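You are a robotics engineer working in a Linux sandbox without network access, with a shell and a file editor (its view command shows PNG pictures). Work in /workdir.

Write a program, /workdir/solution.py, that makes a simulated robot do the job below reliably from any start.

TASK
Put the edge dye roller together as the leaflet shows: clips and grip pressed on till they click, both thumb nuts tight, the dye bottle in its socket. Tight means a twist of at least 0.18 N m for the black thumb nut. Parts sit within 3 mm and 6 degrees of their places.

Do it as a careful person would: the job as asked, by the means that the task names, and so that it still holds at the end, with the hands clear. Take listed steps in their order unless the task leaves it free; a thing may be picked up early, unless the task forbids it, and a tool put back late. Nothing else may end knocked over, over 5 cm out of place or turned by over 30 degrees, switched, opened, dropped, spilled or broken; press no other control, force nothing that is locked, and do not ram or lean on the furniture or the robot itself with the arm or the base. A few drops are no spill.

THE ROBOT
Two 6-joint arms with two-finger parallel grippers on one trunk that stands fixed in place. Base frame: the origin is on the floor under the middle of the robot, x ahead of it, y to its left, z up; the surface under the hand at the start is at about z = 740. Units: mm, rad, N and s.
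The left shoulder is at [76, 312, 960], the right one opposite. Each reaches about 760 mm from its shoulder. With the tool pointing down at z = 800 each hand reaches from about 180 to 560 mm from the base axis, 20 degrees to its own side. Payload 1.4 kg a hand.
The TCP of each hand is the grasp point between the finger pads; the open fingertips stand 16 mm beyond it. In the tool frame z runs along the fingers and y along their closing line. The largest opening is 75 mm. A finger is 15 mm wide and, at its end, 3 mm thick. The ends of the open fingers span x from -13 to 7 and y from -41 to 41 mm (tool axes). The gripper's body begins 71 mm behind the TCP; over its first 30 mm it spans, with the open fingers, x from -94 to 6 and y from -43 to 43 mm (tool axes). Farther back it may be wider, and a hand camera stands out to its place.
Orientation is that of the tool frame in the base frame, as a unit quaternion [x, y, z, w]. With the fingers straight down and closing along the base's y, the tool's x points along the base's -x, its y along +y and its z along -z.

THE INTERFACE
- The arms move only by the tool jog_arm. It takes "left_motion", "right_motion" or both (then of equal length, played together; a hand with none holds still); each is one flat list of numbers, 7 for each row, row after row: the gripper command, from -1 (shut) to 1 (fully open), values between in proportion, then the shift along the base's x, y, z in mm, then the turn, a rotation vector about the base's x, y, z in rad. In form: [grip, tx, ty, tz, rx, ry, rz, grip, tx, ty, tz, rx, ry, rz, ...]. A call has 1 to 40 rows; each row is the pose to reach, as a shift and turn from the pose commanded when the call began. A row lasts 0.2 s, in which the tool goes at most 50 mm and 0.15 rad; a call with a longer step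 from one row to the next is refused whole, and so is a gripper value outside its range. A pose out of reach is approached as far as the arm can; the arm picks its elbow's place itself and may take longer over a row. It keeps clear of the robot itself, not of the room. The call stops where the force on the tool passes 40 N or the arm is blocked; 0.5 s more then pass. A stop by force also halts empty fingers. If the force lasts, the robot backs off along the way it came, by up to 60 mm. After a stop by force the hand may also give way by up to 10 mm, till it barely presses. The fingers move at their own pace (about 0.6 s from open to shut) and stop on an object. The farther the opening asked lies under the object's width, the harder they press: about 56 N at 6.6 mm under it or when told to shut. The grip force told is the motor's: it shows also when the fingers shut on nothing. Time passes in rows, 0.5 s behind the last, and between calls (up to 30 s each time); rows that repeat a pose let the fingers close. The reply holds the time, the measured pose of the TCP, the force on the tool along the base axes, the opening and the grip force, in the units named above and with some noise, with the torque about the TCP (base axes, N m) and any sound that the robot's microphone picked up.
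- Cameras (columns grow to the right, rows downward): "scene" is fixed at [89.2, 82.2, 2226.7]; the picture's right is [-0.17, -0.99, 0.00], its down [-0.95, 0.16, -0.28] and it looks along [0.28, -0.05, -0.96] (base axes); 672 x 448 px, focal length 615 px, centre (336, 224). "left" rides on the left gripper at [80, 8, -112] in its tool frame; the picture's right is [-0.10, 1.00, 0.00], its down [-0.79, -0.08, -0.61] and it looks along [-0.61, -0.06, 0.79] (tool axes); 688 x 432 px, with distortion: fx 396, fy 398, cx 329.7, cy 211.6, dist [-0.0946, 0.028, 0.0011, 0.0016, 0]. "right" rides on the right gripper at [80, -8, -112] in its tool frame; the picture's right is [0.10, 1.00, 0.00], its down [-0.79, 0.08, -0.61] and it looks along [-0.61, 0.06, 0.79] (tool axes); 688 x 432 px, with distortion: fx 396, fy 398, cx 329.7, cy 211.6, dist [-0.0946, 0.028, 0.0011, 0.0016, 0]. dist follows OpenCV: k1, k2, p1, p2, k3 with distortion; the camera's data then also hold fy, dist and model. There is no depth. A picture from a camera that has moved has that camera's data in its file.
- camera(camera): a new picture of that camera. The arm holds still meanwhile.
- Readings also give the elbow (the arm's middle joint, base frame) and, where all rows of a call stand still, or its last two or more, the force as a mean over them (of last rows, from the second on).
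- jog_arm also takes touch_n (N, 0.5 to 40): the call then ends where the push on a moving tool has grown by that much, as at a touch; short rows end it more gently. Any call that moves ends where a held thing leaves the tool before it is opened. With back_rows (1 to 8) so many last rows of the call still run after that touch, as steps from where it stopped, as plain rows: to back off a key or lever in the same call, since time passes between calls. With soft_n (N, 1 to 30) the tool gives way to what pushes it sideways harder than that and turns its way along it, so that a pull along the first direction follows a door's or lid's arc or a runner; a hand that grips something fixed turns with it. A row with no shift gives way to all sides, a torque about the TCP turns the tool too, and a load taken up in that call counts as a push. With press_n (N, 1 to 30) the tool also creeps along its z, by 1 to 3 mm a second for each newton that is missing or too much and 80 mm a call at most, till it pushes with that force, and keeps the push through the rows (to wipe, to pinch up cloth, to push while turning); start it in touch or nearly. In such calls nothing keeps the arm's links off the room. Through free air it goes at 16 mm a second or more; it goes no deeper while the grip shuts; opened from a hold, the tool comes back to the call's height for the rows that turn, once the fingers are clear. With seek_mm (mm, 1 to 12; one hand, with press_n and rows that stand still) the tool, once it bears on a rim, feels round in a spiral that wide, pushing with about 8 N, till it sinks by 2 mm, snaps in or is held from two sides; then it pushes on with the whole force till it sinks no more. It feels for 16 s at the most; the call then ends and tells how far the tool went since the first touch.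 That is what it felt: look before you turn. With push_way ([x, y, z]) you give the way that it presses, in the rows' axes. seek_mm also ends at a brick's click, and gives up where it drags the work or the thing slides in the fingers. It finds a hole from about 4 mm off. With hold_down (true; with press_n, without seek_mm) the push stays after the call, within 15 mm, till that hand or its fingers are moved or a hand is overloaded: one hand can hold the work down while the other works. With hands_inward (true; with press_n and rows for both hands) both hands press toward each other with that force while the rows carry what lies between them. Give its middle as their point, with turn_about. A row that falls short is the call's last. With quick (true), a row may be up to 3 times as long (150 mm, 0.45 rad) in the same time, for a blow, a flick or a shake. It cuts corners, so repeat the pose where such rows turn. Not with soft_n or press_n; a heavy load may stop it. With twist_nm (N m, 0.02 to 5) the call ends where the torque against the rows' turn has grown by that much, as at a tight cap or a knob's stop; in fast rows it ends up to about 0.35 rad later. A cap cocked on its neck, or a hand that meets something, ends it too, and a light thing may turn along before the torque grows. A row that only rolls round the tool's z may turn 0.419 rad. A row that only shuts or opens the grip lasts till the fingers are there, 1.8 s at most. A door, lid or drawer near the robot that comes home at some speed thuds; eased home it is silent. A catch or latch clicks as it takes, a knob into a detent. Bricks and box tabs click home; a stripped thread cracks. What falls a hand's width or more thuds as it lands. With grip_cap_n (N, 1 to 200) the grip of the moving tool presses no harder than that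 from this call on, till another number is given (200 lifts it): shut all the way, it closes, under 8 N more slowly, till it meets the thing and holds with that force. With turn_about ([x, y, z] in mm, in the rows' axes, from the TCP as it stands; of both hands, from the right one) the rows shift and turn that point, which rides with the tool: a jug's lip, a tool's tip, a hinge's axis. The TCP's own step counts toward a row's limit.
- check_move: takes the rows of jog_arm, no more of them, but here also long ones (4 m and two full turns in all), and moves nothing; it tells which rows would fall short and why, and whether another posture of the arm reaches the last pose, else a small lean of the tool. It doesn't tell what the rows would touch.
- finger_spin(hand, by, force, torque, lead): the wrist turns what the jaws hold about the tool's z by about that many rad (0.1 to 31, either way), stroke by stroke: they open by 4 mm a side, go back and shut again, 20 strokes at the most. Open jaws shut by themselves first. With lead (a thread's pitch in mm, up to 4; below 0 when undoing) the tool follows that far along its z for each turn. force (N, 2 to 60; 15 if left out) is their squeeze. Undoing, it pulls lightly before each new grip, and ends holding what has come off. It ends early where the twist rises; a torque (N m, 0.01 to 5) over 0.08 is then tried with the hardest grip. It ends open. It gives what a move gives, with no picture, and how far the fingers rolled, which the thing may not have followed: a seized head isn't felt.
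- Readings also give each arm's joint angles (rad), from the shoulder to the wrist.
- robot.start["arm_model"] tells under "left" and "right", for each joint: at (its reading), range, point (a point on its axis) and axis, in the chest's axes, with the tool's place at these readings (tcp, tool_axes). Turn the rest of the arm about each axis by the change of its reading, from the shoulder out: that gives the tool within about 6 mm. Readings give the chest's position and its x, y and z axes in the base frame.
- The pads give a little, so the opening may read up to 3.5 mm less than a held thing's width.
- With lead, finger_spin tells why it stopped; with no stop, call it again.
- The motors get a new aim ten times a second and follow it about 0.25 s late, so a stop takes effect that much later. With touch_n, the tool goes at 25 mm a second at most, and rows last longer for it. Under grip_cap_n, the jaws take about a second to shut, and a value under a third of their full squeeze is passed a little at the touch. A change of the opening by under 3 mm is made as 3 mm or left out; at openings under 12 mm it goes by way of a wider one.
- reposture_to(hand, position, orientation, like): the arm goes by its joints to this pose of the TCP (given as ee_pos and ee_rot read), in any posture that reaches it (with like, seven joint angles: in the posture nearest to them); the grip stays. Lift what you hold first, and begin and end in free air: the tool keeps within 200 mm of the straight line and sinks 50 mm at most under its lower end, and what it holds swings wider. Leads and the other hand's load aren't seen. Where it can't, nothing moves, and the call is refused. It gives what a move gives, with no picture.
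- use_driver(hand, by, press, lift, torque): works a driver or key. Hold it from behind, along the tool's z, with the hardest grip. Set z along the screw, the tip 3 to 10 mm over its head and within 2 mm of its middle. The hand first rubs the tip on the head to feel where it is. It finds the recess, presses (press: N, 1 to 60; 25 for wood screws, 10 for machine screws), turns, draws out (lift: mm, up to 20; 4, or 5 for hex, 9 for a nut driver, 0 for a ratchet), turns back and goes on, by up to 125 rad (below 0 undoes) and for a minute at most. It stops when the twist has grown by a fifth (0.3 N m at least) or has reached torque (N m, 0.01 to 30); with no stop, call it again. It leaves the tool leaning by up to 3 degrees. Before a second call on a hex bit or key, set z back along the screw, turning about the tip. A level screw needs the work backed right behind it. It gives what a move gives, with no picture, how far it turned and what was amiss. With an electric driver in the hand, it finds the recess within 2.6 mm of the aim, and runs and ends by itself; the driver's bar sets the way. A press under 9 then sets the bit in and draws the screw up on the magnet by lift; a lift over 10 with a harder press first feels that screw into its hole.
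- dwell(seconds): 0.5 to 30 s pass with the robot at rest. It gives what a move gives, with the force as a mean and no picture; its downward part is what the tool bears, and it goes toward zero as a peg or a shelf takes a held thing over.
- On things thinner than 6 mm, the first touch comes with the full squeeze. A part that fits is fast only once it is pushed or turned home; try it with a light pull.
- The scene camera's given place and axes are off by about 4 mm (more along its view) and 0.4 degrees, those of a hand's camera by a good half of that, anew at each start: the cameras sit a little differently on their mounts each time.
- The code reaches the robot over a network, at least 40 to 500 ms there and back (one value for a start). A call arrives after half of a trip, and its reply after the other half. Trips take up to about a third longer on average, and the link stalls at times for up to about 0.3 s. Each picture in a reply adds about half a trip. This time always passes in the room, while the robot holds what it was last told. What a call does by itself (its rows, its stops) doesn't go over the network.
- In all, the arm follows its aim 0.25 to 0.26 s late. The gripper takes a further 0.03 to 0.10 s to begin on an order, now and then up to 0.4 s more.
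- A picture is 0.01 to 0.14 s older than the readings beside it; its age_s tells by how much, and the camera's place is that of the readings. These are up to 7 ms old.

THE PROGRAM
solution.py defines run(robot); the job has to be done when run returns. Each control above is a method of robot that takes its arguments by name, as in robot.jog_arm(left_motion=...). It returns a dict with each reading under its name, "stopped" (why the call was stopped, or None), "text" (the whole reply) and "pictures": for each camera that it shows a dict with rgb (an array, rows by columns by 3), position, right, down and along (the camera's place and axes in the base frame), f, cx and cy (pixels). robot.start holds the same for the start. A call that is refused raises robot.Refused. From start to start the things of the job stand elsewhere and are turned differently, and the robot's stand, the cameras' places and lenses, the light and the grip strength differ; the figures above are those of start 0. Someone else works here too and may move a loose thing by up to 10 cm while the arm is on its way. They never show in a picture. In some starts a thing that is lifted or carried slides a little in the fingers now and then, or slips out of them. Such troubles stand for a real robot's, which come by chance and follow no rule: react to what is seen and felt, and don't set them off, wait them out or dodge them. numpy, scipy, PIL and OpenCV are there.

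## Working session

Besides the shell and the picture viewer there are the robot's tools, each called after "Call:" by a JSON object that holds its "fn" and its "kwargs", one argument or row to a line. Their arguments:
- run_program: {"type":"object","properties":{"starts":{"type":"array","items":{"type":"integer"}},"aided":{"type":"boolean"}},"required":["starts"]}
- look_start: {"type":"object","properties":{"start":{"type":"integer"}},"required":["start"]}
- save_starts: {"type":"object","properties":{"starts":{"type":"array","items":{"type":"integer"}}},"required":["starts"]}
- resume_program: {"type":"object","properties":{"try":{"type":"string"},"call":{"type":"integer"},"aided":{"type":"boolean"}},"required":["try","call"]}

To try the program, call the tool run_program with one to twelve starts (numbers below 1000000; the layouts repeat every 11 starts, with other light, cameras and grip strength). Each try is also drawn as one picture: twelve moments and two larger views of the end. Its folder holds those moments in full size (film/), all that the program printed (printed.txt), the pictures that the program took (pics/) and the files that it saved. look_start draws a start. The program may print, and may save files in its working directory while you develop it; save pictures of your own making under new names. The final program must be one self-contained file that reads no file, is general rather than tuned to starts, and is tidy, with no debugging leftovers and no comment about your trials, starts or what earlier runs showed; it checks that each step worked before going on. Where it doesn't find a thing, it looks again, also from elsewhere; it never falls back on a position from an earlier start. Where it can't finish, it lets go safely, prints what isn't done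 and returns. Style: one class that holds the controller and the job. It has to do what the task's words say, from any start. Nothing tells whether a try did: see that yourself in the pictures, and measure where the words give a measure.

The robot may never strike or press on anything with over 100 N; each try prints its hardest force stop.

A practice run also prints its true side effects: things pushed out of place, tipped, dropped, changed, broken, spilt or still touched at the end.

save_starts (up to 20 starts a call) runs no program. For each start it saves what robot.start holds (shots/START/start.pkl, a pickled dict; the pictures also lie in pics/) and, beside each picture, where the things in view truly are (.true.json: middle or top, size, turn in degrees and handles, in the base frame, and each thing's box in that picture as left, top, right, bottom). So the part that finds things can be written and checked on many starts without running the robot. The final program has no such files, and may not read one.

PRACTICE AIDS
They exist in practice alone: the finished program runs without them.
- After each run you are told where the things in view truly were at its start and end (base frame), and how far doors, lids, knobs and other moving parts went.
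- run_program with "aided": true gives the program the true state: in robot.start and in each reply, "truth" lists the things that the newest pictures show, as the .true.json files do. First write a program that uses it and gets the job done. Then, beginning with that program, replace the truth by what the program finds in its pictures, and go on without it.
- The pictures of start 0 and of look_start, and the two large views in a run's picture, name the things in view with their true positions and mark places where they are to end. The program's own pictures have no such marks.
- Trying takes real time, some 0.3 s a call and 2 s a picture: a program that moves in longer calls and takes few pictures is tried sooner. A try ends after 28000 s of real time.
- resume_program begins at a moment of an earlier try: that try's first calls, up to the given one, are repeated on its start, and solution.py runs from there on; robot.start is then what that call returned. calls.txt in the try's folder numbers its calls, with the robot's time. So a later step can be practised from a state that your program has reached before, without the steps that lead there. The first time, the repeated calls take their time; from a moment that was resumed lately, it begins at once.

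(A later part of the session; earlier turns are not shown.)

View /workdir/tmp/a.png

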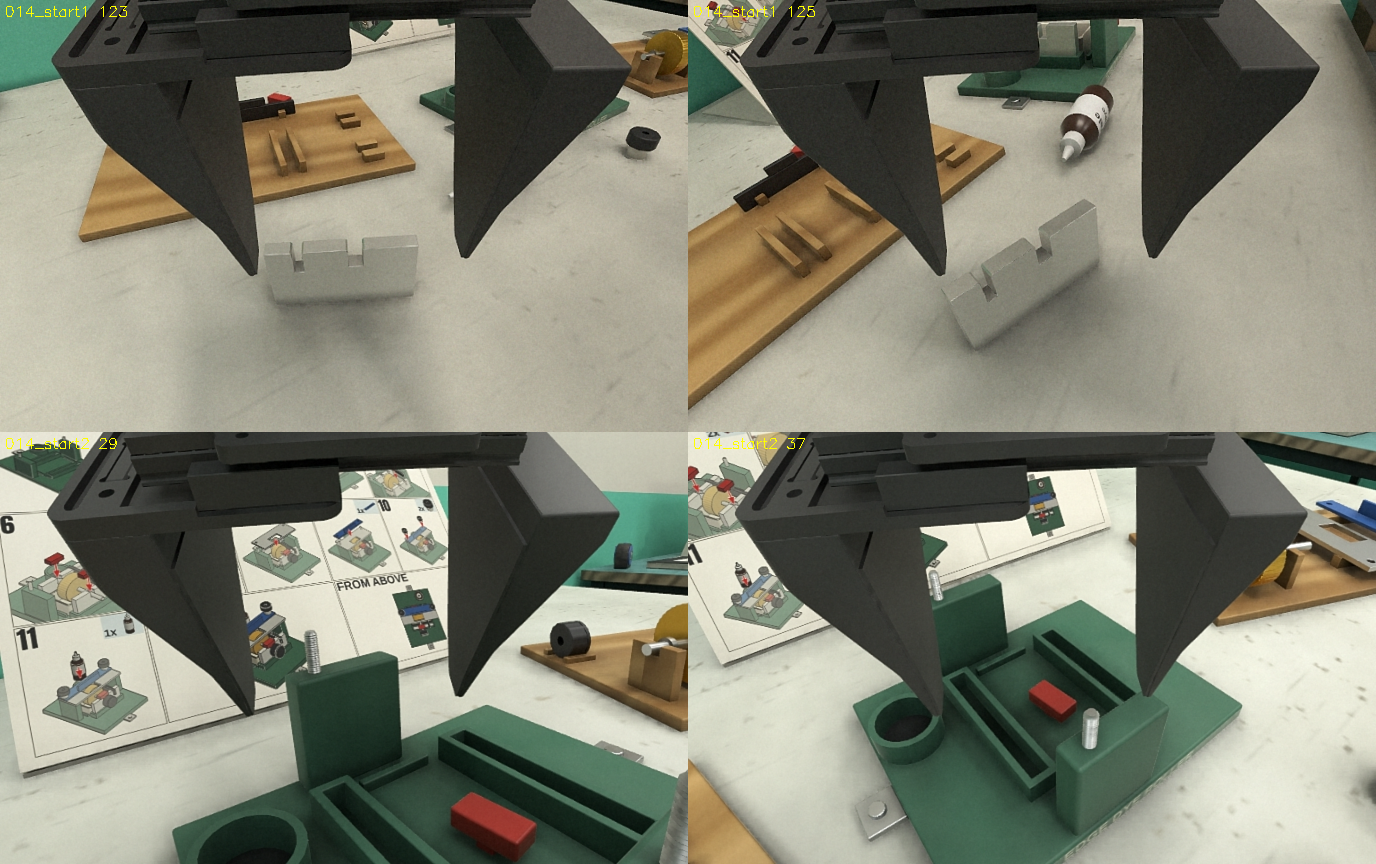

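```bash
cd /workdir; grep -A3 'cheek:0.[67]' runs/014_start1/log.txt | grep -v '^--' | sed -n '/\[12[0-9]/,$p' | grep -E 'pic|recognise' | cut -c1-200 | head -40
```

```text
       pic123 l parts b:0.70(-1.3 0.2 -1.6)0.3 bottle:0.25(0.0 0.0 0.0)0.0
[123 268s] recognise cheek (366 134 762) 50 0.64 (366.4 132.7 739.9)(59.9 0.2 -2.0) 
       pic125 l parts b:0.69(-0.4 -0.8 -0.1)0.1 bottle:0.58(-0.1 0.1 -0.5)0.1 wiper:0.67(0.2 -0.2 -0.5)0.1 cheek:0.62(-0.9 0.0 0.3)0.6
[125 270s] recognise cheek (366 133 762) 35 0.62 (365.7 132.7 739.4)(59.5 0.3 -0.6) 
       pic127 l base:0.72(-1.0 -0.2 -0.0)0.1 bottle:0.58(0.5 -0.6 -0.5)0.1 cheek:0.70(-0.0 -0.1 -0.3)0.2
[127 274s] recognise cheek (366 134 762) 130 0.62 (365.4 132.3 739.9)(59.9 0.2 -1.1) 
       pic129 l parts b:0.69(-0.0 1.4 -0.1)0.2 base:0.66(0.3 -0.0 -0.2)0.0 bottle:- cheek:0.61(-0.1 0.7 0.3)0.3
[129 277s] recognise cheek (365 132 762) 35 0.60 (365.4 132.9 739.6)(59.6 0.2 -0.5) 
       pic133 l parts b:0.70(-0.8 -1.3 0.1)0.2 base:0.65(0.4 0.1 -0.5)0.1 bottle:0.57(0.1 0.0 -0.4)0.2
[133 288s] recognise cheek (485 103 763) 45 0.38 (484.3 103.4 748.4)(75.0 0.1 0.2) 
       pic159 l parts b:0.71(-0.8 -0.8 0.1)0.1 bottle:0.58(0.9 -0.3 -1.0)0.2 base:0.77(-0.5 0.0 0.6)0.2 cheek:0.48(-6.1 1.2 1.0)8.2
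[159 350s] recognise cheek (372 131 762) 35 0.48 (365.7 132.8 739.5)(60.1 -0.1 -0.6) 
       pic162 r base:0.68(-0.3 1.1 -0.3)0.1 parts b:0.68(-0.3 0.1 -0.6)0.1 roller :0.54(-0.2 -0.1 0.1)0.1
       pic166 r base:0.61(-0.2 1.3 -0.4)0.1 bottle:0.53(0.3 -0.1 0.0)0.0 cheek:0.62(-0.0 -0.0 -0.1)0.1
[166 371s] recognise cheek (310 0 740) 130 0.46 (366.7 134.6 738.6)(59.9 -0.6 0.1) 
       pic168 r parts b:0.73(0.3 -1.3 0.2)0.2 base:0.71(0.5 0.3 -0.5)0.1 cheek:0.71(-0.1 -0.0 -0.1)0.1
[168 375s] recognise cheek (510 0 740) 130 0.63 (365.4 133.9 738.5)(59.7 -1.0 -0.2) 
       pic171 l parts b:0.70(-0.5 -0.8 0.0)0.1 bottle:0.58(0.8 -0.3 -0.9)0.2 base:0.76(-0.4 0.0 0.4)0.1 cheek:0.50(0.2 -1.2 1.1)0.9
[171 388s] recognise cheek (365 134 761) 35 0.50 (365.3 132.7 739.6)(59.9 0.0 -0.5) 
       pic173 l
       pic175 l parts b:0.70(-0.5 0.0 0.3)0.1 bottle:0.59(0.8 -0.2 -0.7)0.2 base:0.76(-0.2 0.0 0.4)0.1 cheek:0.51(0.5 -2.9 -0.2)0.4
[175 398s] recognise cheek (365 136 763) 35 0.51 (365.6 133.1 739.8)(59.9 0.1 -0.4) 
       pic177 l parts b:0.67(-0.6 1.9 -0.1)0.3 bottle:0.59(0.4 -0.3 -0.7)0.1 wiper:0.57(0.1 -0.3 -0.6)0.1
       pic179 l parts b:0.70(-0.6 -0.9 0.7)0.1 bottle:0.58(0.7 -0.2 -0.6)0.1 base:0.77(-0.3 0.0 0.4)0.1 cheek:0.52(0.2 1.8 1.6)0.6
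[179 407s] recognise cheek (366 132 761) 35 0.52 (365.4 132.9 739.7)(59.9 -0.1 -0.5) 
       pic181 l parts b:0.72(0.5 0.3 -1.0)0.1 wiper:0.60(-0.2 -0.4 -0.3)0.3
       pic185 l parts b:0.69(-0.7 -0.6 0.2)0.1 bottle:0.58(0.8 -0.3 -0.6)0.1 base:0.76(-0.3 0.0 0.3)0.1 cheek:0.51(1.4 -2.4 0.7)0.8
[185 424s] recognise cheek (364 135 762) 35 0.50 (365.4 133.2 739.8)(59.7 0.1 -0.4) 
       pic187 l parts b:0.73(-0.1 -1.9 0.1)0.1
       pic193 l cheek:0.28(0.0 0.0 0.0)0.0
[193 444s] recognise cheek (405 594 763) 35 0.43 (428.2 535.3 741.3)(-0.2 -0.2 -0.3) 
       pic195 l
       pic197 l cheek:0.21(0.0 0.0 0.0)0.0
[197 451s] recognise cheek (539 534 763) 35 0.42 (537.5 502.5 739.7)(180.0 -0.2 -0.0) 
       pic202 l parts b:0.68(-0.1 -0.0 -0.6)0.1 bottle:0.57(-0.6 0.3 0.2)0.1 wiper:0.66(0.2 -0.2 -0.5)0.0 cheek:0.62(-0.5 -0.3 0.0)0.5
[202 462s] recognise cheek (366 133 762) 35 0.61 (365.9 132.8 739.2)(59.6 0.4 -0.4) 
       pic204 l base:0.71(0.7 0.2 0.4)0.1 bottle:0.58(0.4 -0.3 -0.2)0.0 cheek:0.68(0.1 -0.1 -0.2)0.0
[204 465s] recognise cheek (366 134 762) 130 0.61 (365.9 132.8 739.7)(59.7 0.2 -0.9) 
       pic206 l parts b:0.69(0.5 1.3 -0.2)0.2 base:0.64(0.0 -0.0 -0.2)0.0 bottle:- cheek:0.59(0.1 0.3 0.4)0.3
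[206 468s] recognise cheek (366 133 762) 35 0.56 (365.5 133.3 739.7)(59.6 0.3 -0.3) 
```

```bash
cd /workdir; for s in 0 4 5 6 10; do echo "#### $s"; grep -B5 -A8 MISHAP runs/014_start$s/log.txt | cut -c1-200 | awk '/centre|twist|stroke/{exit} {print}' | head -70; done
```

```text
#### 0
[38 110s] FOUND clip (428.4 35.6 753.8)(63.2 -0.0 179.9)
[38 110s] == fit the trough
[38 110s] PICK trough (553.8 444.0 739.8)(96.7 0.3 0.3) left seat 0 cost 2.7 w 52 skew (0 0 0) z (-0.07 0.60 -0.80) x (0.09 -0.79 -0.61) -> z (0.61 0.00 -0.79) x (-0.79 -0.00 -0.61)
       pic40 l bottle:0.50(1.1 1.5 0.4)0.4 trough:0.35(0.0 0.0 0.0)0.0
[40 119s] LOST trough is not where it was
[40 119s] MISHAP the trough is not where it was
[41 122s]    !! left hand out of reach, approached as far as the arm can: row 8 (row 8: joint 4 at its end (1 is at the shoulder); short by 12.0 mm and 0.035 rad)
[41 122s] == find the trough
       pic43 l bottle:0.51(-0.8 0.8 1.7)0.1 parts b:0.57(0.1 0.2 -0.1)0.1 cheek:0.72(0.2 -0.1 -0.3)0.1
[43 125s] recognise trough (554 444 754) 50 0.53 (553.7 442.9 739.7)(-84.6 -1.3 -1.6) 
       trough:0.53(-0.2 -1.2 0.4)2.3
       pic45 l bottle:0.49(-0.3 0.8 0.3)0.1 parts b:0.53(0.2 -0.1 -0.3)0.1 cheek:0.68(-0.1 -0.0 -0.0)0.1 trough:0.51(0.0 0.3 -0.5)0.3
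[45 128s] FOUND trough (553.7 443.0 739.7)(-84.8 -2.0 -0.8)
[45 128s] == fit the trough
--
[223 468s] == fit the clip
[223 468s] PICK clip (365.4 -45.8 739.8)(149.8 -0.0 -0.1) right seat 0 cost 3.2 w 28 skew (0 0 0) z (0.00 0.00 -1.00) x (-0.50 -0.86 -0.00) -> z (-0.00 0.00 -1.00) x (-0.00 1.00 0.00)
       pic226 r base:0.51(-0.3 0.8 0.2)0.1 parts b:0.68(0.4 0.1 0.6)0.1 roller:0.39(0.0 0.0 0.0)0.0 clip:0.73(0.6 -0.8 -0.1)0.2
       pic230 r base:0.52(-1.2 -0.3 0.2)0.2 cheek:- trough:0.39(0.0 0.0 0.0)0.0 clip:0.01(0.0 0.0 0.0)0.0
[230 490s] LOST clip is not where it was
[230 490s] MISHAP the clip is not where it was
[231 493s] == find the clip
       pic233 r base:0.76(0.8 -1.0 0.7)0.1 roller:0.22(0.0 0.0 0.0)0.0 trough:-
[233 495s] recognise clip (366 -47 747) 50 0.18 (416.3 -71.5 740.0)(33.6 -0.0 0.0) 
       pic235 r base:0.63(1.1 -1.6 0.1)0.1 roller:0.49(0.2 -0.0 -0.3)0.2 trough:0.51(0.4 -0.8 -0.1)0.5
[235 498s] recognise clip (366 -47 747) 130 0.58 (269.8 -60.4 739.6)(151.1 0.1 0.0) 
       clip:0.58(-0.2 -0.4 -0.4)1.0
       pic237 r base:0.58(-0.7 1.9 -0.5)0.3 trough:- clip:0.69(-1.3 -0.6 1.7)0.3
[237 502s] FOUND clip (269.7 -60.8 740.1)(151.1 0.1 0.1)
--
[356 728s] press clip 1 (1.3 -0.2 -0.2)(-0.3 0.0 -0.3) 26 F (-3.0 -0.9 -1.4) lag (1.1 -1.5 -3.1)
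[361 735s] == fit the grip
[361 735s] PICK grip (586.2 -240.8 764.0)(0.3 0.0 -0.4) right seat 0 cost 1.8 w 32 skew (0 0 0) z (-0.00 0.12 -0.99) x (-0.01 0.99 0.12) -> z (0.00 0.13 -0.99) x (0.00 0.99 0.13)
       pic363 r roller :0.31(0.0 0.0 0.0)0.0 plate:0.55(0.6 0.4 -0.4)0.3 fence:- grip:0.37(0.0 0.0 0.0)0.0
[363 740s] LOST grip is not where it was
[363 740s] MISHAP the grip is not where it was
[364 743s] == find the grip
       pic366 r roller :0.49(-0.8 0.0 -0.2)0.1 base:0.72(-0.2 -0.4 -0.7)0.1 cheek:0.76(-0.5 -0.0 -0.2)0.7
[366 747s] recognise grip (586 -241 764) 50 0.63 (587.5 -239.7 762.7)(179.3 -0.0 -177.6) 
       grip:0.64(1.2 1.1 -1.2)2.0
       pic368 r roller :0.49(-1.4 -0.5 -0.3)0.2 plate:0.78(0.1 -0.1 -0.1)0.0 base:0.63(-0.1 -0.4 -0.1)0.1 grip:0.47(-0.4 -0.2 0.2)0.5
[368 750s] recognise grip (587 -240 763) 35 0.47 (586.4 -239.5 763.9)(0.4 -0.0 -0.2) 
       pic370 r roller :0.39(0.0 0.0 0.0)0.0 base:0.70(-0.8 -0.3 0.1)0.1 roller:0.22(0.0 0.0 0.0)0.0
[370 754s] recognise grip (586 -241 764) 130 0.65 (590.5 -236.3 758.8)(-0.7 -0.3 -1.4) askew
--
[492 974s] == fit the nut
[492 974s] PICK nut (351.0 -234.5 740.3)(-0.0 0.1 0.0) right seat 0 cost 1.4 w 27 skew (0 0 0) z (-0.00 0.00 -1.00) x (-0.50 -0.87 0.00) -> z (0.00 0.00 -1.00) x (0.71 -0.71 0.00)
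       pic494 r roller :0.48(0.8 -0.4 -2.0)0.2 base:0.62(0.5 -0.1 -0.0)0.1 plate:- nut:0.66(-1.0 -1.2 1.1)0.5
       pic497 r roller :0.56(0.4 -2.1 -0.1)0.1 base:- trough:- nut:0.18(0.0 0.0 0.0)0.0
[497 983s] LOST nut is not where it was
[497 983s] MISHAP the nut is not where it was
[498 986s] == find the nut
       pic500 r roller :0.69(-0.1 -1.7 1.1)0.1 base:0.76(0.5 -0.1 0.2)0.1 plate:-
[500 988s] recognise nut (351 -235 753) 50 0.75 (350.5 -234.3 740.8)(-120.0 0.1 -0.1) 
       nut:0.75(0.0 1.1 0.2)0.5
       pic502 r roller :0.65(0.1 -0.7 0.1)0.1 base:0.51(0.5 -0.1 0.1)0.1 trough:0.36(0.0 0.0 0.0)0.0 nut:0.71(-0.0 0.1 0.6)0.6
[502 992s] FOUND nut (350.6 -234.3 741.1)(-120.0 0.0 0.6)
[502 992s] == fit the nut
[502 992s] PICK nut (350.6 -234.3 741.1)(-120.0 0.0 0.6) right seat 0 cost 1.6 w 27 skew (0 0 0) z (-0.12 0.22 -0.97) x (-0.49 0.84 0.25) -> z (-0.07 0.25 -0.97) x (-0.25 0.93 0.26)
--
       pic586 r parts b:0.74(-0.6 0.6 0.3)0.1 fence:0.69(-0.3 0.1 -0.1)0.0 plate:0.66(-0.1 0.0 -0.1)0.1 base:0.72(0.1 -0.2 0.2)0.1 nut:0.54(-0.1 -0.0 0.1)0.1
[587 1263s]    !! stopped in row 4 (right hand): the torque grew by the amount asked; the commanded pose is now the measured one
#### 4
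[40 115s] == fit the trough
[40 115s] PICK trough (704.5 374.1 739.6)(122.6 0.0 -0.2) left seat None cost 20.3 w 2 skew (0 0 0) z (0.60 0.38 -0.70) x (-0.59 -0.38 -0.71) -> z (0.61 -0.35 -0.71) x (-0.61 0.35 -0.71)
       pic42 l trough:0.57(1.9 4.6 0.2)1.7
       pic45 l trough:0.08(0.0 0.0 0.0)0.0
[45 127s] LOST trough is not where it was
[45 127s] MISHAP the trough is not where it was
[46 130s] == find the trough
       pic48 l bottle:0.51(-0.4 -1.6 1.0)0.2
[48 132s] recognise trough (705 376 753) 50 0.33 (706.2 441.3 739.3)(123.7 -0.2 0.4) 
       pic50 l
[50 136s] recognise trough (705 376 753) 130 0.61 (743.3 469.1 738.3)(124.0 -0.2 -0.1) 
       trough:0.61(8.1 7.8 -1.8)4.1
       pic52 l trough:0.67(0.4 -0.8 0.9)0.6
[52 142s] FOUND trough (743.7 468.8 739.9)(123.6 -0.1 -0.0)
--
       pic617 r parts b:0.74(0.5 -1.0 0.7)0.1 fence:0.57(-0.4 -0.1 0.1)0.1 plate:0.64(-0.0 -0.1 0.1)0.1 base:0.67(0.0 -0.1 0.1)0.1 nut:0.60(-0.1 0.0 -0.1)0.1
[618 1339s]    !! stopped in row 4 (right hand): the torque grew by the amount asked; the commanded pose is now the measured one
#### 5
       pic104 l parts b:0.66(-0.5 -0.9 0.1)0.2 cheek:0.74(0.2 -0.1 -0.3)0.0 wiper:0.66(0.2 -0.0 -0.0)0.4 cheek:0.71(0.2 0.3 0.0)0.1
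       pic106 l parts b:0.70(-0.3 -0.0 0.2)0.1 cheek:0.76(0.3 -0.1 -0.2)0.0 wiper:0.66(-0.2 0.0 0.2)0.1 cheek:0.69(0.2 0.2 -0.0)0.1
       pic108 l parts b:0.70(-0.2 -0.0 0.0)0.0 cheek:0.75(0.2 -0.1 -0.1)0.0 wiper:0.65(-0.1 0.0 0.1)0.1 cheek:0.70(0.0 0.1 0.0)0.1
[110 272s]    !! stopped in row 11 (left hand): the held thing left the tool; the commanded pose is now the measured one
[110 272s] LOST cheek has slipped out
[110 272s] MISHAP the cheek has slipped out
[111 275s] == find the cheek
       pic113 l parts b:0.67(0.2 -0.8 0.5)0.0 cheek:0.73(0.2 -0.1 -0.3)0.1 wiper:0.65(0.1 -0.0 -0.2)0.3
[113 276s] recognise cheek (503 291 772) 50 0.82 (500.2 290.8 748.8)(-1.1 -0.4 0.0) 
       cheek:0.82(-3.2 0.2 -0.3)0.3
       pic115 l parts b:0.69(-0.4 -0.9 0.1)0.2 base:0.45(-0.6 0.1 -0.3)0.1 cheek:0.65(0.1 -0.2 -0.2)0.0 cheek:0.74(0.0 -0.2 -0.3)0.2
[115 280s] FOUND cheek (500.1 290.6 748.7)(-0.9 -0.3 -0.0)
[115 280s] == fit the cheek
[115 280s] PICK cheek (502.5 230.2 748.8)(-0.9 -0.1 -0.0) left seat 1 cost 2.0 w 10 skew (0 0 0) z (0.50 -0.01 -0.87) x (-0.87 0.01 -0.50) -> z (0.50 0.00 -0.87) x (-0.87 0.00 -0.50)
--
       pic466 r base:0.67(-0.0 -0.5 0.0)0.1 cheek:0.69(0.2 0.2 -0.3)0.1 cheek:0.63(0.1 -0.2 -0.1)0.1 roller:0.43(-0.2 -0.1 0.2)0.1
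       pic468 r base:0.66(-0.0 -0.2 0.1)0.0 cheek:0.61(0.1 -0.1 -0.1)0.1 cheek:0.69(0.2 0.1 -0.2)0.1 roller:0.47(0.1 -0.0 -0.1)0.0
       pic471 r base:0.65(-0.1 -0.1 0.2)0.0 cheek:0.61(0.0 -0.0 -0.0)0.0 cheek:0.70(0.2 0.1 -0.2)0.1 roller:0.49(0.0 -0.0 -0.1)0.0
       pic473 r cheek:0.63(0.0 -0.1 -0.0)0.1 cheek:0.71(0.1 0.1 -0.1)0.1 wiper:0.53(0.3 0.0 -0.1)0.1 base:0.66(-0.1 -0.0 0.1)0.0 roller:0.48(0.0 -0.3 -0.0)0.0
[473 992s] centring roller 0 (-1.0 0.3 0.6)(0.2 0.0 -0.2) 0.48
[478 1000s] MISHAP the roller is not in the middle
#### 6
       pic109 l nut:0.56(-0.4 0.3 0.3)0.0 trough:0.50(0.2 -0.3 0.1)0.2
       pic112 l nut:0.63(-0.5 -0.9 0.1)0.1 trough:0.44(0.3 -0.4 -0.0)0.2
       pic115 l nut:0.57(0.9 1.0 1.2)0.1 trough:0.50(2.5 -0.1 0.4)1.1
[115 281s] held open 50.6 vs plan (-2.7 -0.4 1.6)(-0.2 -1.3 0.1)
       pic117 l trough:0.67(6.1 -0.1 -2.0)0.5 base:0.64(0.2 -1.2 -0.8)0.3
[117 286s] MISHAP the trough lies badly in the fingers
[117 286s] == put the trough down
       pic119 l base:0.66(0.4 1.1 0.1)0.2 trough:0.59(-3.4 0.2 0.4)1.1
       pic121 l roller :0.61(0.5 -0.2 1.6)0.5 plate:0.69(-1.3 0.5 1.3)0.4 fence:0.52(-0.4 -0.6 -0.5)0.6 trough:0.63(0.5 0.4 0.5)0.8
[129 310s] == find the trough
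       pic131 l roller :0.66(2.5 1.0 -0.5)0.2 roller:0.51(-0.5 -1.7 -0.1)0.1 base:0.73(-0.2 -0.1 -0.2)0.1
[131 314s] recognise trough (291 -75 755) 50 0.53 (289.6 -71.8 739.4)(59.4 0.2 0.1) 
       trough:0.53(-2.1 3.4 -1.3)0.7
       pic133 l roller :0.58(0.0 -0.4 0.0)0.1 plate:- roller:0.49(0.4 0.4 -0.3)0.2 trough:0.54(0.5 -1.6 -1.7)0.5
--
       pic430 l base:0.64(-0.5 -0.1 -0.2)0.0 cheek:0.72(0.1 -0.0 -0.1)0.0 cheek:0.58(0.1 -0.0 -0.2)0.0 roller:0.48(0.1 -0.0 -0.2)0.2
       pic432 l base:0.64(-0.2 -0.5 0.0)0.0 cheek:0.74(0.1 -0.1 -0.0)0.0 cheek:0.57(0.2 -0.0 -0.1)0.0 roller:0.49(0.0 -0.0 -0.1)0.1
       pic434 l base:0.64(-0.5 -0.5 0.0)0.0 cheek:0.72(0.0 -0.1 0.0)0.0 cheek:0.60(0.0 0.0 -0.1)0.0 roller:0.49(0.0 -0.0 -0.1)0.0
       pic436 l cheek:0.72(0.5 0.7 0.1)0.0 cheek:0.65(-0.1 0.2 0.1)0.0 wiper:0.48(0.2 0.0 0.1)0.3 base:0.63(-0.1 0.0 0.1)0.0 roller:0.47(0.1 0.1 -0.1)0.0
[436 817s] centring roller 0 (-1.8 0.3 0.4)(-0.1 -0.0 0.1) 0.47
[441 824s] MISHAP the roller is not in the middle
#### 10
[61 158s] recognise trough (668 353 754) 35 0.50 (670.7 350.4 739.1)(169.7 0.1 0.4) 
       pic63 l parts b:0.71(0.6 -0.3 0.5)0.1 cheek:- cheek:0.73(0.2 0.2 -0.1)0.3
[63 164s] recognise trough (310 600 740) 130 0.29 (433.4 633.6 747.3)(3.9 1.0 -0.0) 
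       pic65 l parts b:0.70(0.2 -0.5 1.1)0.1 cheek:0.67(0.3 -0.1 -0.3)0.2 cheek:0.77(0.2 -0.1 -0.1)0.1
[65 168s] recognise trough (510 600 740) 130 0.28 (423.2 457.5 748.7)(93.2 0.2 0.1) 
[65 168s] MISHAP no trough can be found
[66 172s] == find the trough
       pic70 l base:0.59(-0.1 -0.6 0.2)0.3
[70 180s] recognise trough (661 344 754) 45 0.59 (670.4 352.2 739.1)(-9.4 0.3 0.1) 
       trough:0.59(2.1 1.3 -0.8)9.4
       pic72 l base:0.75(-0.5 1.3 -0.1)0.1 trough:0.50(0.2 -1.9 -1.6)0.3
[72 184s] FOUND trough (670.5 351.7 739.6)(-9.6 0.0 0.1)
[72 184s] == find the nut
       pic74 l roller :0.44(0.8 1.6 1.0)0.1 base:0.41(-0.5 0.5 -0.0)0.1 roller:0.55(-0.4 -1.8 0.9)0.4
--
       pic543 l fence:0.80(-0.4 -0.7 -0.0)0.1 parts b:0.68(-0.2 0.0 0.1)0.1 plate:0.81(-0.1 -0.2 0.2)0.1 base:0.60(-0.0 -0.0 0.1)0.0 nut:0.54(-0.0 0.0 0.0)0.1
[544 1149s]    !! stopped in row 4 (left hand): the torque grew by the amount asked; the commanded pose is now the measured one
```

```bash
cd /workdir; ls runs/014_start4 | head -20; cat runs/014_start4/printed.txt | tail -20; grep -v '^       pic' runs/014_start4/log.txt | sed -n '/tighten the nut/,$p' | cut -c1-190 | head -60; cat tmp/t10.py
```

```text
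calls.txt
film
film.png
log.txt
mv.pkl
pics
printed.txt
solution.py
st
While trying to fit the trough: the trough is not where it was.
While trying to tighten the nut: the nut does not get tight.
While trying to tighten the nut: the nut does not get tight.
[563 1123s] == tighten the nut
[563 1123s] strokes nut 0 (-0.0 0.5 6.9)(0.9 0.3 -0.0) right 315 195 7.5
[573 1147s] stroke nut 0 (0.5 -0.6 6.8)(0.3 0.5 -0.0) 0 True 195.0 [-0.13 -0.04  0.01] [3.4 2.2 1.9] [-0.5  0.1 -0.3]
[576 1161s] stroke nut 0 (0.5 -0.5 6.2)(0.4 0.6 -0.0) 1 True 390.0 [-0.01  0.17  0.09] [1.2 1.  0.7] [-1.2  1.1 -2.4]
[578 1176s] stroke nut 0 (0.5 -0.5 5.7)(0.4 0.6 -0.0) 2 True 585.0 [0.   0.02 0.06] [-0.9 -0.6  0. ] [-1.5  1.3 -3.6]
[580 1190s] stroke nut 0 (0.5 -0.5 5.2)(0.4 0.6 -0.0) 3 True 780.0 [-0.26  0.48  0.08] [3.3 2.4 0.9] [-1.   1.5 -3.4]
[582 1205s] stroke nut 0 (0.5 -0.5 4.6)(0.4 0.6 -0.0) 4 True 975.0 [0.   0.01 0.02] [ 5.2  2.8 -0.2] [-0.8  0.8 -3.6]
[585 1218s] stroke nut 0 (0.4 -0.5 4.0)(0.5 0.7 -0.0) 5 True 1170.0 [-0.37  0.43  0.06] [3.9 2.9 1.2] [-0.9  0.9 -2.8]
[587 1234s] stroke nut 0 (0.4 -0.5 3.5)(0.5 0.7 -0.0) 6 True 1365.0 [ 0.2  -0.3   0.04] [2.2 0.4 0.4] [-0.7  1.2 -0.9]
[589 1249s] stroke nut 0 (0.4 -0.5 2.9)(0.5 0.7 -0.0) 7 True 1560.0 [ 0.11 -0.04  0.05] [-3.2 -2.2 -0.1] [-1.7  2.1 -2.9]
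[591 1264s] stroke nut 0 (0.4 -0.5 2.4)(0.5 0.7 -0.0) 8 True 1755.0 [-0.09  0.18  0.04] [2.6 1.8 0.9] [-0.7  1.  -3. ]
[594 1278s] stroke nut 0 (0.4 -0.5 1.9)(0.6 0.8 -0.0) 9 True 1950.0 [-0.03 -0.05  0.08] [-6.2 -3.8 -0.5] [-2.4  1.5 -3.1]
[596 1293s] stroke nut 0 (0.4 -0.5 1.3)(0.6 0.8 -0.0) 10 True 2145.0 [ 0.12 -0.04  0.05] [-0.4  0.6  0.5] [-1.2  1.1 -3.2]
[598 1304s]    !! stopped in row 10 (right hand): the torque grew by the amount asked; the commanded pose is now the measured one
[598 1304s] stroke nut 0 (0.4 -0.5 0.8)(0.6 0.8 -0.0) 11 False 2191.8 [ 0.16 -0.44 -0.16] [-1.5 -0.6  0.2] [-0.1 -1.6 -1.8]
[599 1306s] twist [-0.11  0.42  0.2 ] 26.3
[601 1311s]    !! stopped in row 4 (right hand): the torque grew by the amount asked; the commanded pose is now the measured one
[601 1311s] stroke nut 0 (0.4 -0.5 0.6)(0.6 0.8 -0.0) 12 False 2199.6 [-0.07  0.04 -0.11] [1.3 1.2 1.2] [ 1.4 -1.3 -3.5]
[602 1313s] twist [ 0.09 -0.22  0.28] 26.5
[605 1317s]    !! stopped in row 4 (right hand): the torque grew by the amount asked; the commanded pose is now the measured one
[605 1317s] stroke nut 0 (0.4 -0.4 0.6)(0.6 0.9 -0.0) 13 False 2199.6 [ 0.05 -0.12 -0.2 ] [-0.5  0.2  0.4] [ 0.5 -0.1 -4. ]
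[606 1319s] twist [ 0.06 -0.05  0.17] 26.3
[608 1322s]    !! stopped in row 4 (right hand): the torque grew by the amount asked; the commanded pose is now the measured one
[608 1322s] stroke nut 0 (0.4 -0.4 0.6)(0.6 0.9 -0.0) 14 False 2199.6 [-0.18  0.09 -0.14] [2.1 2.1 1.3] [ 0.3  0.4 -3. ]
[609 1325s] twist [ 0.35 -0.27  0.19] 26.3
[611 1328s]    !! stopped in row 4 (right hand): the torque grew by the amount asked; the commanded pose is now the measured one
[611 1328s] stroke nut 0 (0.4 -0.4 0.6)(0.6 0.9 -0.0) 15 False 2199.6 [ 0.15 -0.15 -0.09] [-0.5 -0.5 -0.2] [-0.   0.4 -3.5]
[612 1330s] twist [-0.24  0.17  0.17] 26.3
[614 1334s]    !! stopped in row 4 (right hand): the torque grew by the amount asked; the commanded pose is now the measured one
[614 1334s] stroke nut 0 (0.4 -0.4 0.6)(0.6 0.9 -0.0) 16 False 2199.6 [ 0.05  0.01 -0.13] [1.5 1.  0.9] [-0.6  0.7 -5.3]
[615 1336s] twist [ 0.35 -0.14  0.26] 26.3
[618 1339s]    !! stopped in row 4 (right hand): the torque grew by the amount asked; the commanded pose is now the measured one
[618 1339s] stroke nut 0 (0.3 -0.4 0.6)(0.7 1.0 -0.0) 17 False 2199.6 [ 0.03 -0.14 -0.24] [-0.1  0.4  1. ] [-0.1  1.  -5.3]
[619 1342s] twist [-0.49  0.33  0.19] 26.2
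[620 1343s] LOST nut does not get tight
[620 1343s] MISHAP the nut does not get tight
[621 1346s] == find the nut
[623 1350s] recognise nut (464 -22 830) 50 0.66 (463.3 -22.2 818.0)(-44.4 -0.6 0.7) 
       nut:0.66(-0.6 -0.4 0.2)2.0
[625 1353s] FOUND nut (463.7 -21.8 817.4)(-45.0 -0.7 0.5)
[625 1353s] == fit the nut
[627 1356s] released nut 0 (0.0 -0.3 0.1)(-0.3 -0.7 -0.0) 0.66 0.65 [-0.1 -0.2 -0.2]
       nut:0.65(-0.1 -0.1 -0.2)0.4
[627 1356s] == tighten the nut
[627 1356s] strokes nut 0 (-0.1 -0.1 -0.2)(-0.2 0.3 0.0) right 315 195 7.5
[639 1375s]    !! stopped in row 3 (right hand): the torque grew by the amount asked; the commanded pose is now the measured one
[639 1375s] stroke nut 0 (0.5 -0.5 0.5)(0.1 0.1 -0.0) 0 False 0.0 [ 0.04 -0.08 -0.31] [-5.3 -2.2 -0.2] [ 0.2 -0.5 -1. ]
[640 1378s] twist [-0.41  0.21  0.21] 26.2
[643 1381s]    !! stopped in row 4 (right hand): the torque grew by the amount asked; the commanded pose is now the measured one
[643 1381s] stroke nut 0 (0.5 -0.5 0.7)(0.2 0.3 0.0) 1 False 0.0 [ 0.17 -0.18 -0.26] [1.3 0.7 1.9] [-0.4  1.3  1.1]
[644 1383s] twist [ 0.32 -0.32  0.19] 26.2
[646 1386s]    !! stopped in row 4 (right hand): the torque grew by the amount asked; the commanded pose is now the measured one
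[646 1386s] stroke nut 0 (0.5 -0.5 0.7)(0.2 0.3 0.0) 2 False 0.0 [ 0.01  0.02 -0.15] [0.3 0.6 0.6] [-0.6  1.2  0.4]
[647 1389s] twist [-0.39  0.21  0.21] 26.3
[649 1392s]    !! stopped in row 4 (right hand): the torque grew by the amount asked; the commanded pose is now the measured one
[649 1392s] stroke nut 0 (0.5 -0.5 0.7)(0.2 0.3 0.0) 3 False 0.0 [ 0.19 -0.18 -0.23] [ 0.1  0.3 -0.1] [-0.4  0.7  0.9]
[650 1395s] twist [ 0.26 -0.3   0.26] 26.5
[652 1397s]    !! stopped in row 3 (right hand): the torque grew by the amount asked; the commanded pose is now the measured one
[652 1397s] stroke nut 0 (0.5 -0.5 0.7)(0.2 0.3 0.0) 4 False 0.0 [ 0.22 -0.23 -0.07] [-0.1 -0.5  0.7] [-0.9  0.9  0.6]
[653 1400s] twist [ 0.32 -0.29  0.32] 26.5
exec(open('/workdir/dev/env.py').read())
f=open(f'/workdir/runs/{sys.argv[1]}/mv.pkl','rb'); a,b=map(int,sys.argv[2:4]); last={}
for _ in range(100000):
    try: n,name,k,r=pickle.load(f)
    except EOFError: break
    h='left' if 'left_motion' in k else 'right'; M=lib.pose(r,h)
    if a<=n<=b:
        m=np.reshape(k[h+'_motion'],(-1,7)); d=gap(M,last[h])
        print(n,h[0],len(m),'cmd',m[-1,1:4].round(1),np.degrees(m[-1,4:]).round(1),'moved',d[:3].round(1),np.degrees(d[3:]).round(1),'w',r[h+'_gripper_width'],'gf',r[h+'_gripper_force'],'T',r[h+'_ft_torque'],(r['stopped'] or '')[:12],r.get('heard') or '',round(r['clock'],1))
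    last[h]=M
```

```bash
cd /workdir; timeout 60 python3 tmp/t10.py 014_start4 594 612 | cut -c1-200; grep -v '^       pic' runs/014_start4/log.txt | grep -E 'twist|tight|MISH' | cut -c1-150 | tail -30 | awk '{printf "%s %s %s %s %s %s | ", $1,$3,$4,$5,$6,$7} END{print ""}'; cat dev/ed.py
```

```text
594 r 28 cmd [-1.4  0.7 -2.7] [  1.6  -2.6 165. ] moved [-1.8  3.7 -1. ] [  0.7  -2.5 165.9] w 26.6 gf 60.2 T [-0.03, -0.05, 0.08]   1277.9
595 r 29 cmd [ 1.3 -0.7  2.2] [  -1.6    2.6 -165. ] moved [ 1.7 -4.3 -0.4] [  -0.9    2.4 -166. ] w 36.5 gf 0.0 T [-0.05, 0.05, 0.01]   1284.6
596 r 28 cmd [-0.5  0.4 -3.7] [  1.7  -2.5 165. ] moved [-0.5  3.9 -0.2] [  1.6  -2.5 166.1] w 26.7 gf 59.6 T [0.12, -0.04, 0.05]   1293.0
597 r 29 cmd [ 0.5 -0.4  3.2] [  -1.7    2.5 -165. ] moved [ 1.3 -3.9  0.3] [  -1.7    2.7 -166. ] w 36.7 gf 0.0 T [0.0, 0.03, -0.06]   1299.7
598 r 28 cmd [-0.5  0.4 -3.7] [  1.7  -2.5 165. ] moved [-1.5 -0.2 -0.1] [ -0.9   0.7 -50.2] w 26.5 gf 60.1 T [0.16, -0.44, -0.16] stopped in r  1303.5
599 r 10 cmd [-1.2 -3.9 -3.4] [-0.4  0.7 -3.8] moved [ 0.  -1.  -0.3] [ 0.3 -0.1 -0.9] w 26.3 gf 59.7 T [-0.11, 0.42, 0.2]   1306.2
600 r 9 cmd [1.9 5.2 5.3] [ 1.6 -1.3 54.4] moved [ 2.   1.4 -1.3] [ 0.4 -0.6 52.3] w 37.2 gf 0.1 T [0.0, -0.02, -0.04]   1308.8
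601 r 28 cmd [-0.5  0.4 -3.3] [  1.7  -2.5 165. ] moved [ 0.1 -0.4 -0.1] [-0.1 -0.3 -6. ] w 26.5 gf 59.8 T [-0.07, 0.04, -0.11] stopped in r  1310.7
602 r 10 cmd [-1.5 -5.3 -3.6] [-0.5  0.9 -3.8] moved [ 0.6 -1.9 -0.5] [-0.1  0.3 -0.6] w 26.5 gf 60.3 T [0.09, -0.22, 0.28]   1313.4
603 r 4 cmd [0.2 6.6 7.1] [ 0.9 -0.7  9.1] moved [-1.9  2.9  0.9] [ 0.6 -0.   6.7] w 37.4 gf 0.0 T [-0.03, 0.01, -0.02]   1314.9
605 r 28 cmd [-1.1  0.2 -2.4] [  1.6  -2.5 165. ] moved [ 0.   0.1 -0.3] [-0.1 -0.2 -1.7] w 26.3 gf 60.0 T [0.05, -0.12, -0.2] stopped in r  1316.7
606 r 10 cmd [-1.5 -5.4 -3.6] [-0.6  0.9 -3.8] moved [ 0.9 -1.3 -0.4] [ 0.   0.1 -0.6] w 26.3 gf 60.4 T [0.06, -0.05, 0.17]   1319.4
607 r 2 cmd [1.  5.5 7.5] [ 0.5 -0.9  4.7] moved [-2.5  1.4  0.7] [-0.1  0.3  2.7] w 37.2 gf 0.0 T [-0.03, -0.01, -0.04]   1320.8
608 r 28 cmd [-0.5  0.5 -3.3] [  1.6  -2.5 165. ] moved [1.5 0.5 0.5] [ 0.2 -0.2 -1.3] w 26.3 gf 60.2 T [-0.18, 0.09, -0.14] stopped in r  1322.4
609 r 10 cmd [-1.4 -5.4 -3.6] [-0.6  0.9 -3.8] moved [ 0.3 -1.6 -0.4] [-0.   0.1 -0.9] w 26.3 gf 60.0 T [0.35, -0.27, 0.19]   1325.0
610 r 2 cmd [1.2 4.9 6.5] [ 0.4 -1.3  3.9] moved [-1.6  1.2 -0.6] [-0.5  0.   1.6] w 37.2 gf 0.0 T [0.03, 0.0, -0.03]   1326.3
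611 r 28 cmd [-0.5  0.5 -3.2] [  1.6  -2.5 165. ] moved [1.1 0.4 0.3] [ 0.3 -0.2 -1.4] w 26.3 gf 60.0 T [0.15, -0.15, -0.09] stopped in r  1327.9
612 r 10 cmd [-1.5 -5.4 -3.6] [-0.5  0.9 -3.8] moved [ 0.7 -1.9 -0.7] [-0.   0.  -0.9] w 26.3 gf 59.9 T [-0.24, 0.17, 0.17]   1330.5
[775 twist [0.05 0.06 0.19] 25.9 | [778 twist [ 0.06 -0.22 0.07] | [782 twist [ 0.09 -0.36 0.14] | [785 twist [-0.01 -0.05 0.21] 25.9 | [788 twist [-0.12 -0.04 0.17] 25.9 | [791 twist [-0.03 -0.18 0.09] 25.9 | [795 twist [ 0.03 -0.18 0.15] | [798 twist [0.01 0.03 0.18] 25.8 | [801 twist [-0.01 -0.11 0.21] 25.9 | [804 twist [ 0.04 -0.13 0.16] | [808 twist [-0.02 0.14 0.2 ] | [811 twist [ 0. -0.37 0.21] | [814 twist [-0.04 -0.11 0.12] 25.9 | [815 LOST nut does not get | [815 MISHAP the nut does not | [822 == tighten the nut  | [837 twist [-0.03 0.06 0.14] 26.2 | [841 twist [0.09 0.03 0.26] 25.9 | [844 twist [ 0.02 -0.08 0.19] | [847 twist [-0.01 0.06 0.26] 26.0 | [850 twist [ 0.1 -0.34 0.07] | [854 twist [ 0.03 -0.02 0.16] | [857 twist [0.01 0.04 0.19] 25.9 | [860 twist [-0.01 -0.26 0.14] 26.0 | [863 twist [ 0.05 -0.07 0.18] | [867 twist [ 0.1 -0.14 0.07] | [870 twist [-0.02 0.27 0.26] 26.0 | [873 twist [-0.08 0.15 0.24] 26.0 | [876 twist [-0.2 0.28 0.54] 26.0 | [882 tight nut 1 (-0.3 -1.9 | 
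def sub(f,a,b):
    f='/workdir/'+f; s=open(f).read(); assert s.count(a)==1,(f,s.count(a),a); open(f,'w').write(s.replace(a,b))
def J(a,b): sub('src/e_job.py',a,b)
def method(name,new,f='src/e_job.py'):
    import re
    f='/workdir/'+f; s=open(f).read(); m=re.search(r'^( *)def '+name+r'\(',s,re.M); assert m,name
    ind=m.group(1); e=re.search(r'\n\n+(?='+ind+r'[^\s]|\Z)' if not ind else r'\n\n+(?= {0,4}[^\s])|\n*\Z',s[m.start():]); end=m.start()+e.start() if e else len(s)
    open(f,'w').write(s[:m.start()]+new.strip('\n')+s[end:])
```

```bash
cd /workdir; for s in 0 3 4 5 6 7 8 9 10; do echo "# $s"; grep -E '\] (centre|centring|slide|press grip|in grip)' runs/014_start$s/log.txt | cut -c1-110 | head -9; done
```

```text
# 0
[396 799s] in grip 0 (-0.0 2.5 -0.8)(-0.4 0.0 0.2) 0 F (0.1 -0.9 -1.2) lag (0.1 -2.2 -0.9)
[398 804s] press grip 0 (0.3 0.8 -1.9)(-0.6 0.0 -0.1) 16 F (-0.8 -0.5 -1.3) lag (0.1 -0.5 -1.0)
[399 809s] press grip 0 (0.6 0.7 -0.9)(-0.8 0.0 -0.1) 20 F (-1.9 -0.3 -1.9) lag (0.3 -0.1 1.0)
[406 821s] centre roller 0 (-0.0 0.0 -0.0)(-0.0 0.0 0.0) 0.4
[415 832s] centring roller 0 (-0.1 0.8 0.2)(0.5 -0.0 0.7) 0.56
[416 835s] slide -0.79 0.0 -0.74
[417 838s] slide -0.79 -0.42 0.28
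[418 838s] centring roller 0 (-0.2 0.2 0.2)(0.6 -0.0 0.8) 0.56
[425 849s] centre roller 0 (-0.3 0.1 0.2)(0.6 -0.0 0.8) 0.43
# 3
[323 630s] in grip 0 (-1.3 1.7 -3.8)(-0.0 0.0 0.0) 0 F (-1.5 -0.7 1.2) lag (-0.0 -2.3 -1.1)
[325 634s] press grip 0 (-0.9 0.2 -4.3)(1.4 -0.0 -0.1) 16 F (-1.4 -0.5 -0.3) lag (-0.7 -0.1 0.5)
[326 639s] press grip 0 (-1.2 0.9 -4.0)(1.6 -0.0 -0.3) 20 F (-3.2 -1.4 0.4) lag (-0.2 0.5 0.2)
[333 651s] centre roller 0 (0.1 -0.0 -0.0)(0.0 -0.0 0.0) 0.34
[342 661s] centring roller 0 (-0.5 0.7 0.5)(0.2 -0.0 0.3) 0.43
[343 664s] slide -0.71 0.0 -0.3
[344 664s] centring roller 0 (-0.5 0.6 0.5)(0.2 -0.0 0.4) 0.43
[351 673s] centre roller 0 (-0.6 0.6 0.5)(0.2 -0.0 0.4) 0.32
[360 683s] centring roller 0 (-0.8 0.3 0.7)(0.2 -0.0 0.6) 0.43
# 4
[436 883s] in grip 0 (-1.3 3.1 -2.3)(-0.2 0.0 -0.0) 2 F (0.7 0.2 1.3) lag (0.5 -2.6 -1.0)
[438 888s] press grip 0 (-0.6 -0.3 -1.8)(-1.1 -0.0 -0.3) 16 F (-0.9 -0.9 -0.3) lag (-0.2 -1.2 0.6)
[439 892s] press grip 0 (0.1 0.4 -2.3)(-0.9 -0.0 -0.3) 20 F (-2.7 0.2 -0.4) lag (0.8 0.6 -0.4)
[446 905s] centre roller 0 (0.2 0.0 -0.0)(0.0 -0.0 0.0) 0.39
[455 916s] centring roller 0 (-0.5 0.8 0.1)(0.1 0.0 -0.1) 0.52
[456 920s] slide -0.76 0.0 -1.06
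[457 923s] slide -0.76 -0.52 -0.22
[458 923s] centring roller 0 (-0.6 0.6 0.1)(0.1 0.0 -0.1) 0.54
[465 933s] centre roller 0 (-0.6 0.4 0.1)(0.1 0.0 -0.1) 0.41
# 5
[245 520s] centre wiper 0 (1.2 2.1 0.1)(-0.1 -3.0 -0.1) 0.51
[256 543s] centring wiper 0 (1.9 1.3 -0.2)(0.2 -3.7 0.9) 0.57
[257 547s] slide -1.25 0.0 0.15
[258 547s] centring wiper 0 (1.8 -0.2 -0.2)(0.2 -3.7 0.9) 0.58
[265 557s] centre wiper 0 (1.8 0.5 -0.2)(0.2 -3.7 0.8) 0.45
[417 910s] in grip 0 (-1.6 2.2 -3.4)(-0.3 -0.0 -0.0) 10 F (-3.2 0.0 -0.7) lag (-0.1 -2.7 -0.8)
[419 915s] press grip 0 (-0.3 0.6 -3.5)(-0.0 0.0 -0.5) 16 F (1.1 -0.2 -0.5) lag (0.7 0.4 0.6)
[426 928s] centre roller 0 (0.2 0.0 -0.0)(-0.0 -0.0 0.0) 0.36
[435 939s] centring roller 0 (-0.6 0.6 0.4)(0.1 0.0 -0.2) 0.49
# 6
[370 721s] in grip 0 (0.4 3.4 -0.9)(0.3 0.0 0.2) 0 F (-1.9 -1.8 -0.7) lag (0.7 -1.4 -1.3)
[372 726s] press grip 0 (0.3 0.4 -0.9)(-0.1 -0.0 -0.2) 16 F (-7.4 -3.8 -1.1) lag (-0.4 -1.7 0.1)
[373 731s] press grip 0 (0.1 1.2 -0.8)(-0.3 -0.0 0.0) 20 F (-7.0 -3.0 0.2) lag (-0.0 0.7 0.1)
[381 750s] centre roller 0 (0.3 0.0 0.0)(0.0 0.0 0.0) 0.38
[395 766s] centring roller 0 (-1.4 0.8 0.4)(-0.2 -0.0 -0.2) 0.47
[396 769s] slide -0.79 0.0 -0.16
[397 769s] centring roller 0 (-1.5 0.6 0.4)(-0.2 -0.0 -0.2) 0.48
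[404 778s] centre roller 0 (-1.4 0.6 0.4)(-0.2 -0.0 -0.2) 0.36
[416 793s] centring roller 0 (-1.7 0.4 0.4)(-0.2 -0.0 -0.0) 0.47
# 7
[303 665s] in grip 0 (-0.6 3.8 -1.0)(0.0 0.0 0.4) 0 F (-1.0 -0.5 0.4) lag (0.4 -2.2 -1.4)
[305 670s] press grip 0 (-0.7 1.5 -0.6)(-0.3 0.0 0.1) 16 F (-3.3 -0.9 0.5) lag (-1.0 -0.7 0.6)
[306 675s] press grip 0 (-0.4 1.0 -0.6)(-0.5 -0.0 0.0) 20 F (-1.7 -0.2 -0.4) lag (0.3 -0.6 0.0)
[313 686s] centre roller 0 (0.1 0.0 -0.0)(-0.0 -0.0 0.0) 0.36
[324 711s] centring roller 0 (-1.1 0.7 0.3)(-0.2 -0.0 -0.2) 0.52
[325 714s] slide -0.73 0.0 0.41
[326 714s] centring roller 0 (-1.1 0.7 0.2)(-0.2 -0.0 -0.2) 0.53
[333 725s] centre roller 0 (-1.1 0.7 0.2)(-0.2 -0.0 -0.2) 0.37
[342 737s] centring roller 0 (-1.3 0.7 0.3)(-0.2 -0.0 -0.1) 0.51
# 8
[292 603s] slide -1.0 0.0 -0.36
[327 671s] in grip 0 (-0.3 1.7 -2.3)(0.1 -0.0 -0.1) 2 F (1.4 -0.1 -0.2) lag (0.4 -3.0 -1.1)
[329 676s] press grip 0 (0.3 -0.8 -2.5)(-0.8 0.0 -0.1) 16 F (-2.1 -0.4 -0.4) lag (0.3 -1.2 0.4)
[330 681s] press grip 0 (1.3 -0.4 -2.6)(-0.4 0.0 -0.1) 20 F (0.8 0.0 0.1) lag (1.0 0.2 -0.1)
[337 693s] centre roller 0 (0.1 -0.0 -0.0)(-0.0 0.0 0.0) 0.36
[353 713s] centring roller 0 (-0.4 0.4 0.3)(0.4 -0.0 0.5) 0.48
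[360 723s] centre roller 0 (-0.4 0.5 0.2)(0.4 -0.0 0.5) 0.37
[372 738s] centring roller 0 (-0.6 0.1 0.3)(0.4 -0.0 0.6) 0.45
[379 748s] centre roller 0 (-0.5 0.2 0.2)(0.4 -0.0 0.6) 0.38
# 9
[308 698s] in grip 0 (-1.4 2.8 1.0)(-0.1 -0.0 -0.1) 2 F (-0.6 -0.7 0.5) lag (-0.1 -3.1 -1.9)
[310 703s] press grip 0 (0.1 0.6 -0.4)(-0.5 -0.0 -0.3) 16 F (-3.2 -0.2 -0.6) lag (0.4 -1.3 0.3)
[311 708s] press grip 0 (-1.0 2.4 0.7)(-0.2 -0.0 -0.0) 20 F (5.7 1.7 0.5) lag (-1.0 1.7 0.9)
[319 729s] centre roller 0 (0.1 0.0 -0.0)(0.0 0.0 -0.0) 0.38
[330 746s] centring roller 0 (-0.7 0.9 0.4)(-0.1 -0.0 -0.3) 0.47
[331 750s] slide -0.87 0.0 -0.07
[332 750s] centring roller 0 (-0.7 0.7 0.4)(-0.1 -0.0 -0.3) 0.48
[339 762s] centre roller 0 (-0.7 0.7 0.4)(-0.1 -0.0 -0.3) 0.33
[349 778s] centring roller 0 (-0.7 0.6 0.5)(-0.1 -0.0 -0.2) 0.45
# 10
[351 696s] in grip 0 (0.4 4.1 0.2)(-0.5 -0.0 -0.1) 2 F (-0.3 -1.0 0.2) lag (0.7 -2.9 -1.6)
[353 701s] press grip 0 (1.4 1.8 -1.2)(-4.6 -0.0 -0.6) 16 F (0.4 -0.4 -0.2) lag (0.8 -1.5 -0.2)
[354 705s] press grip 0 (1.6 2.1 -0.3)(-4.6 -0.0 -0.4) 20 F (-1.5 -0.9 -1.0) lag (0.2 0.2 0.9)
[362 724s] centre roller 0 (-0.7 0.7 0.1)(-0.1 -0.0 -0.5) 0.42
```

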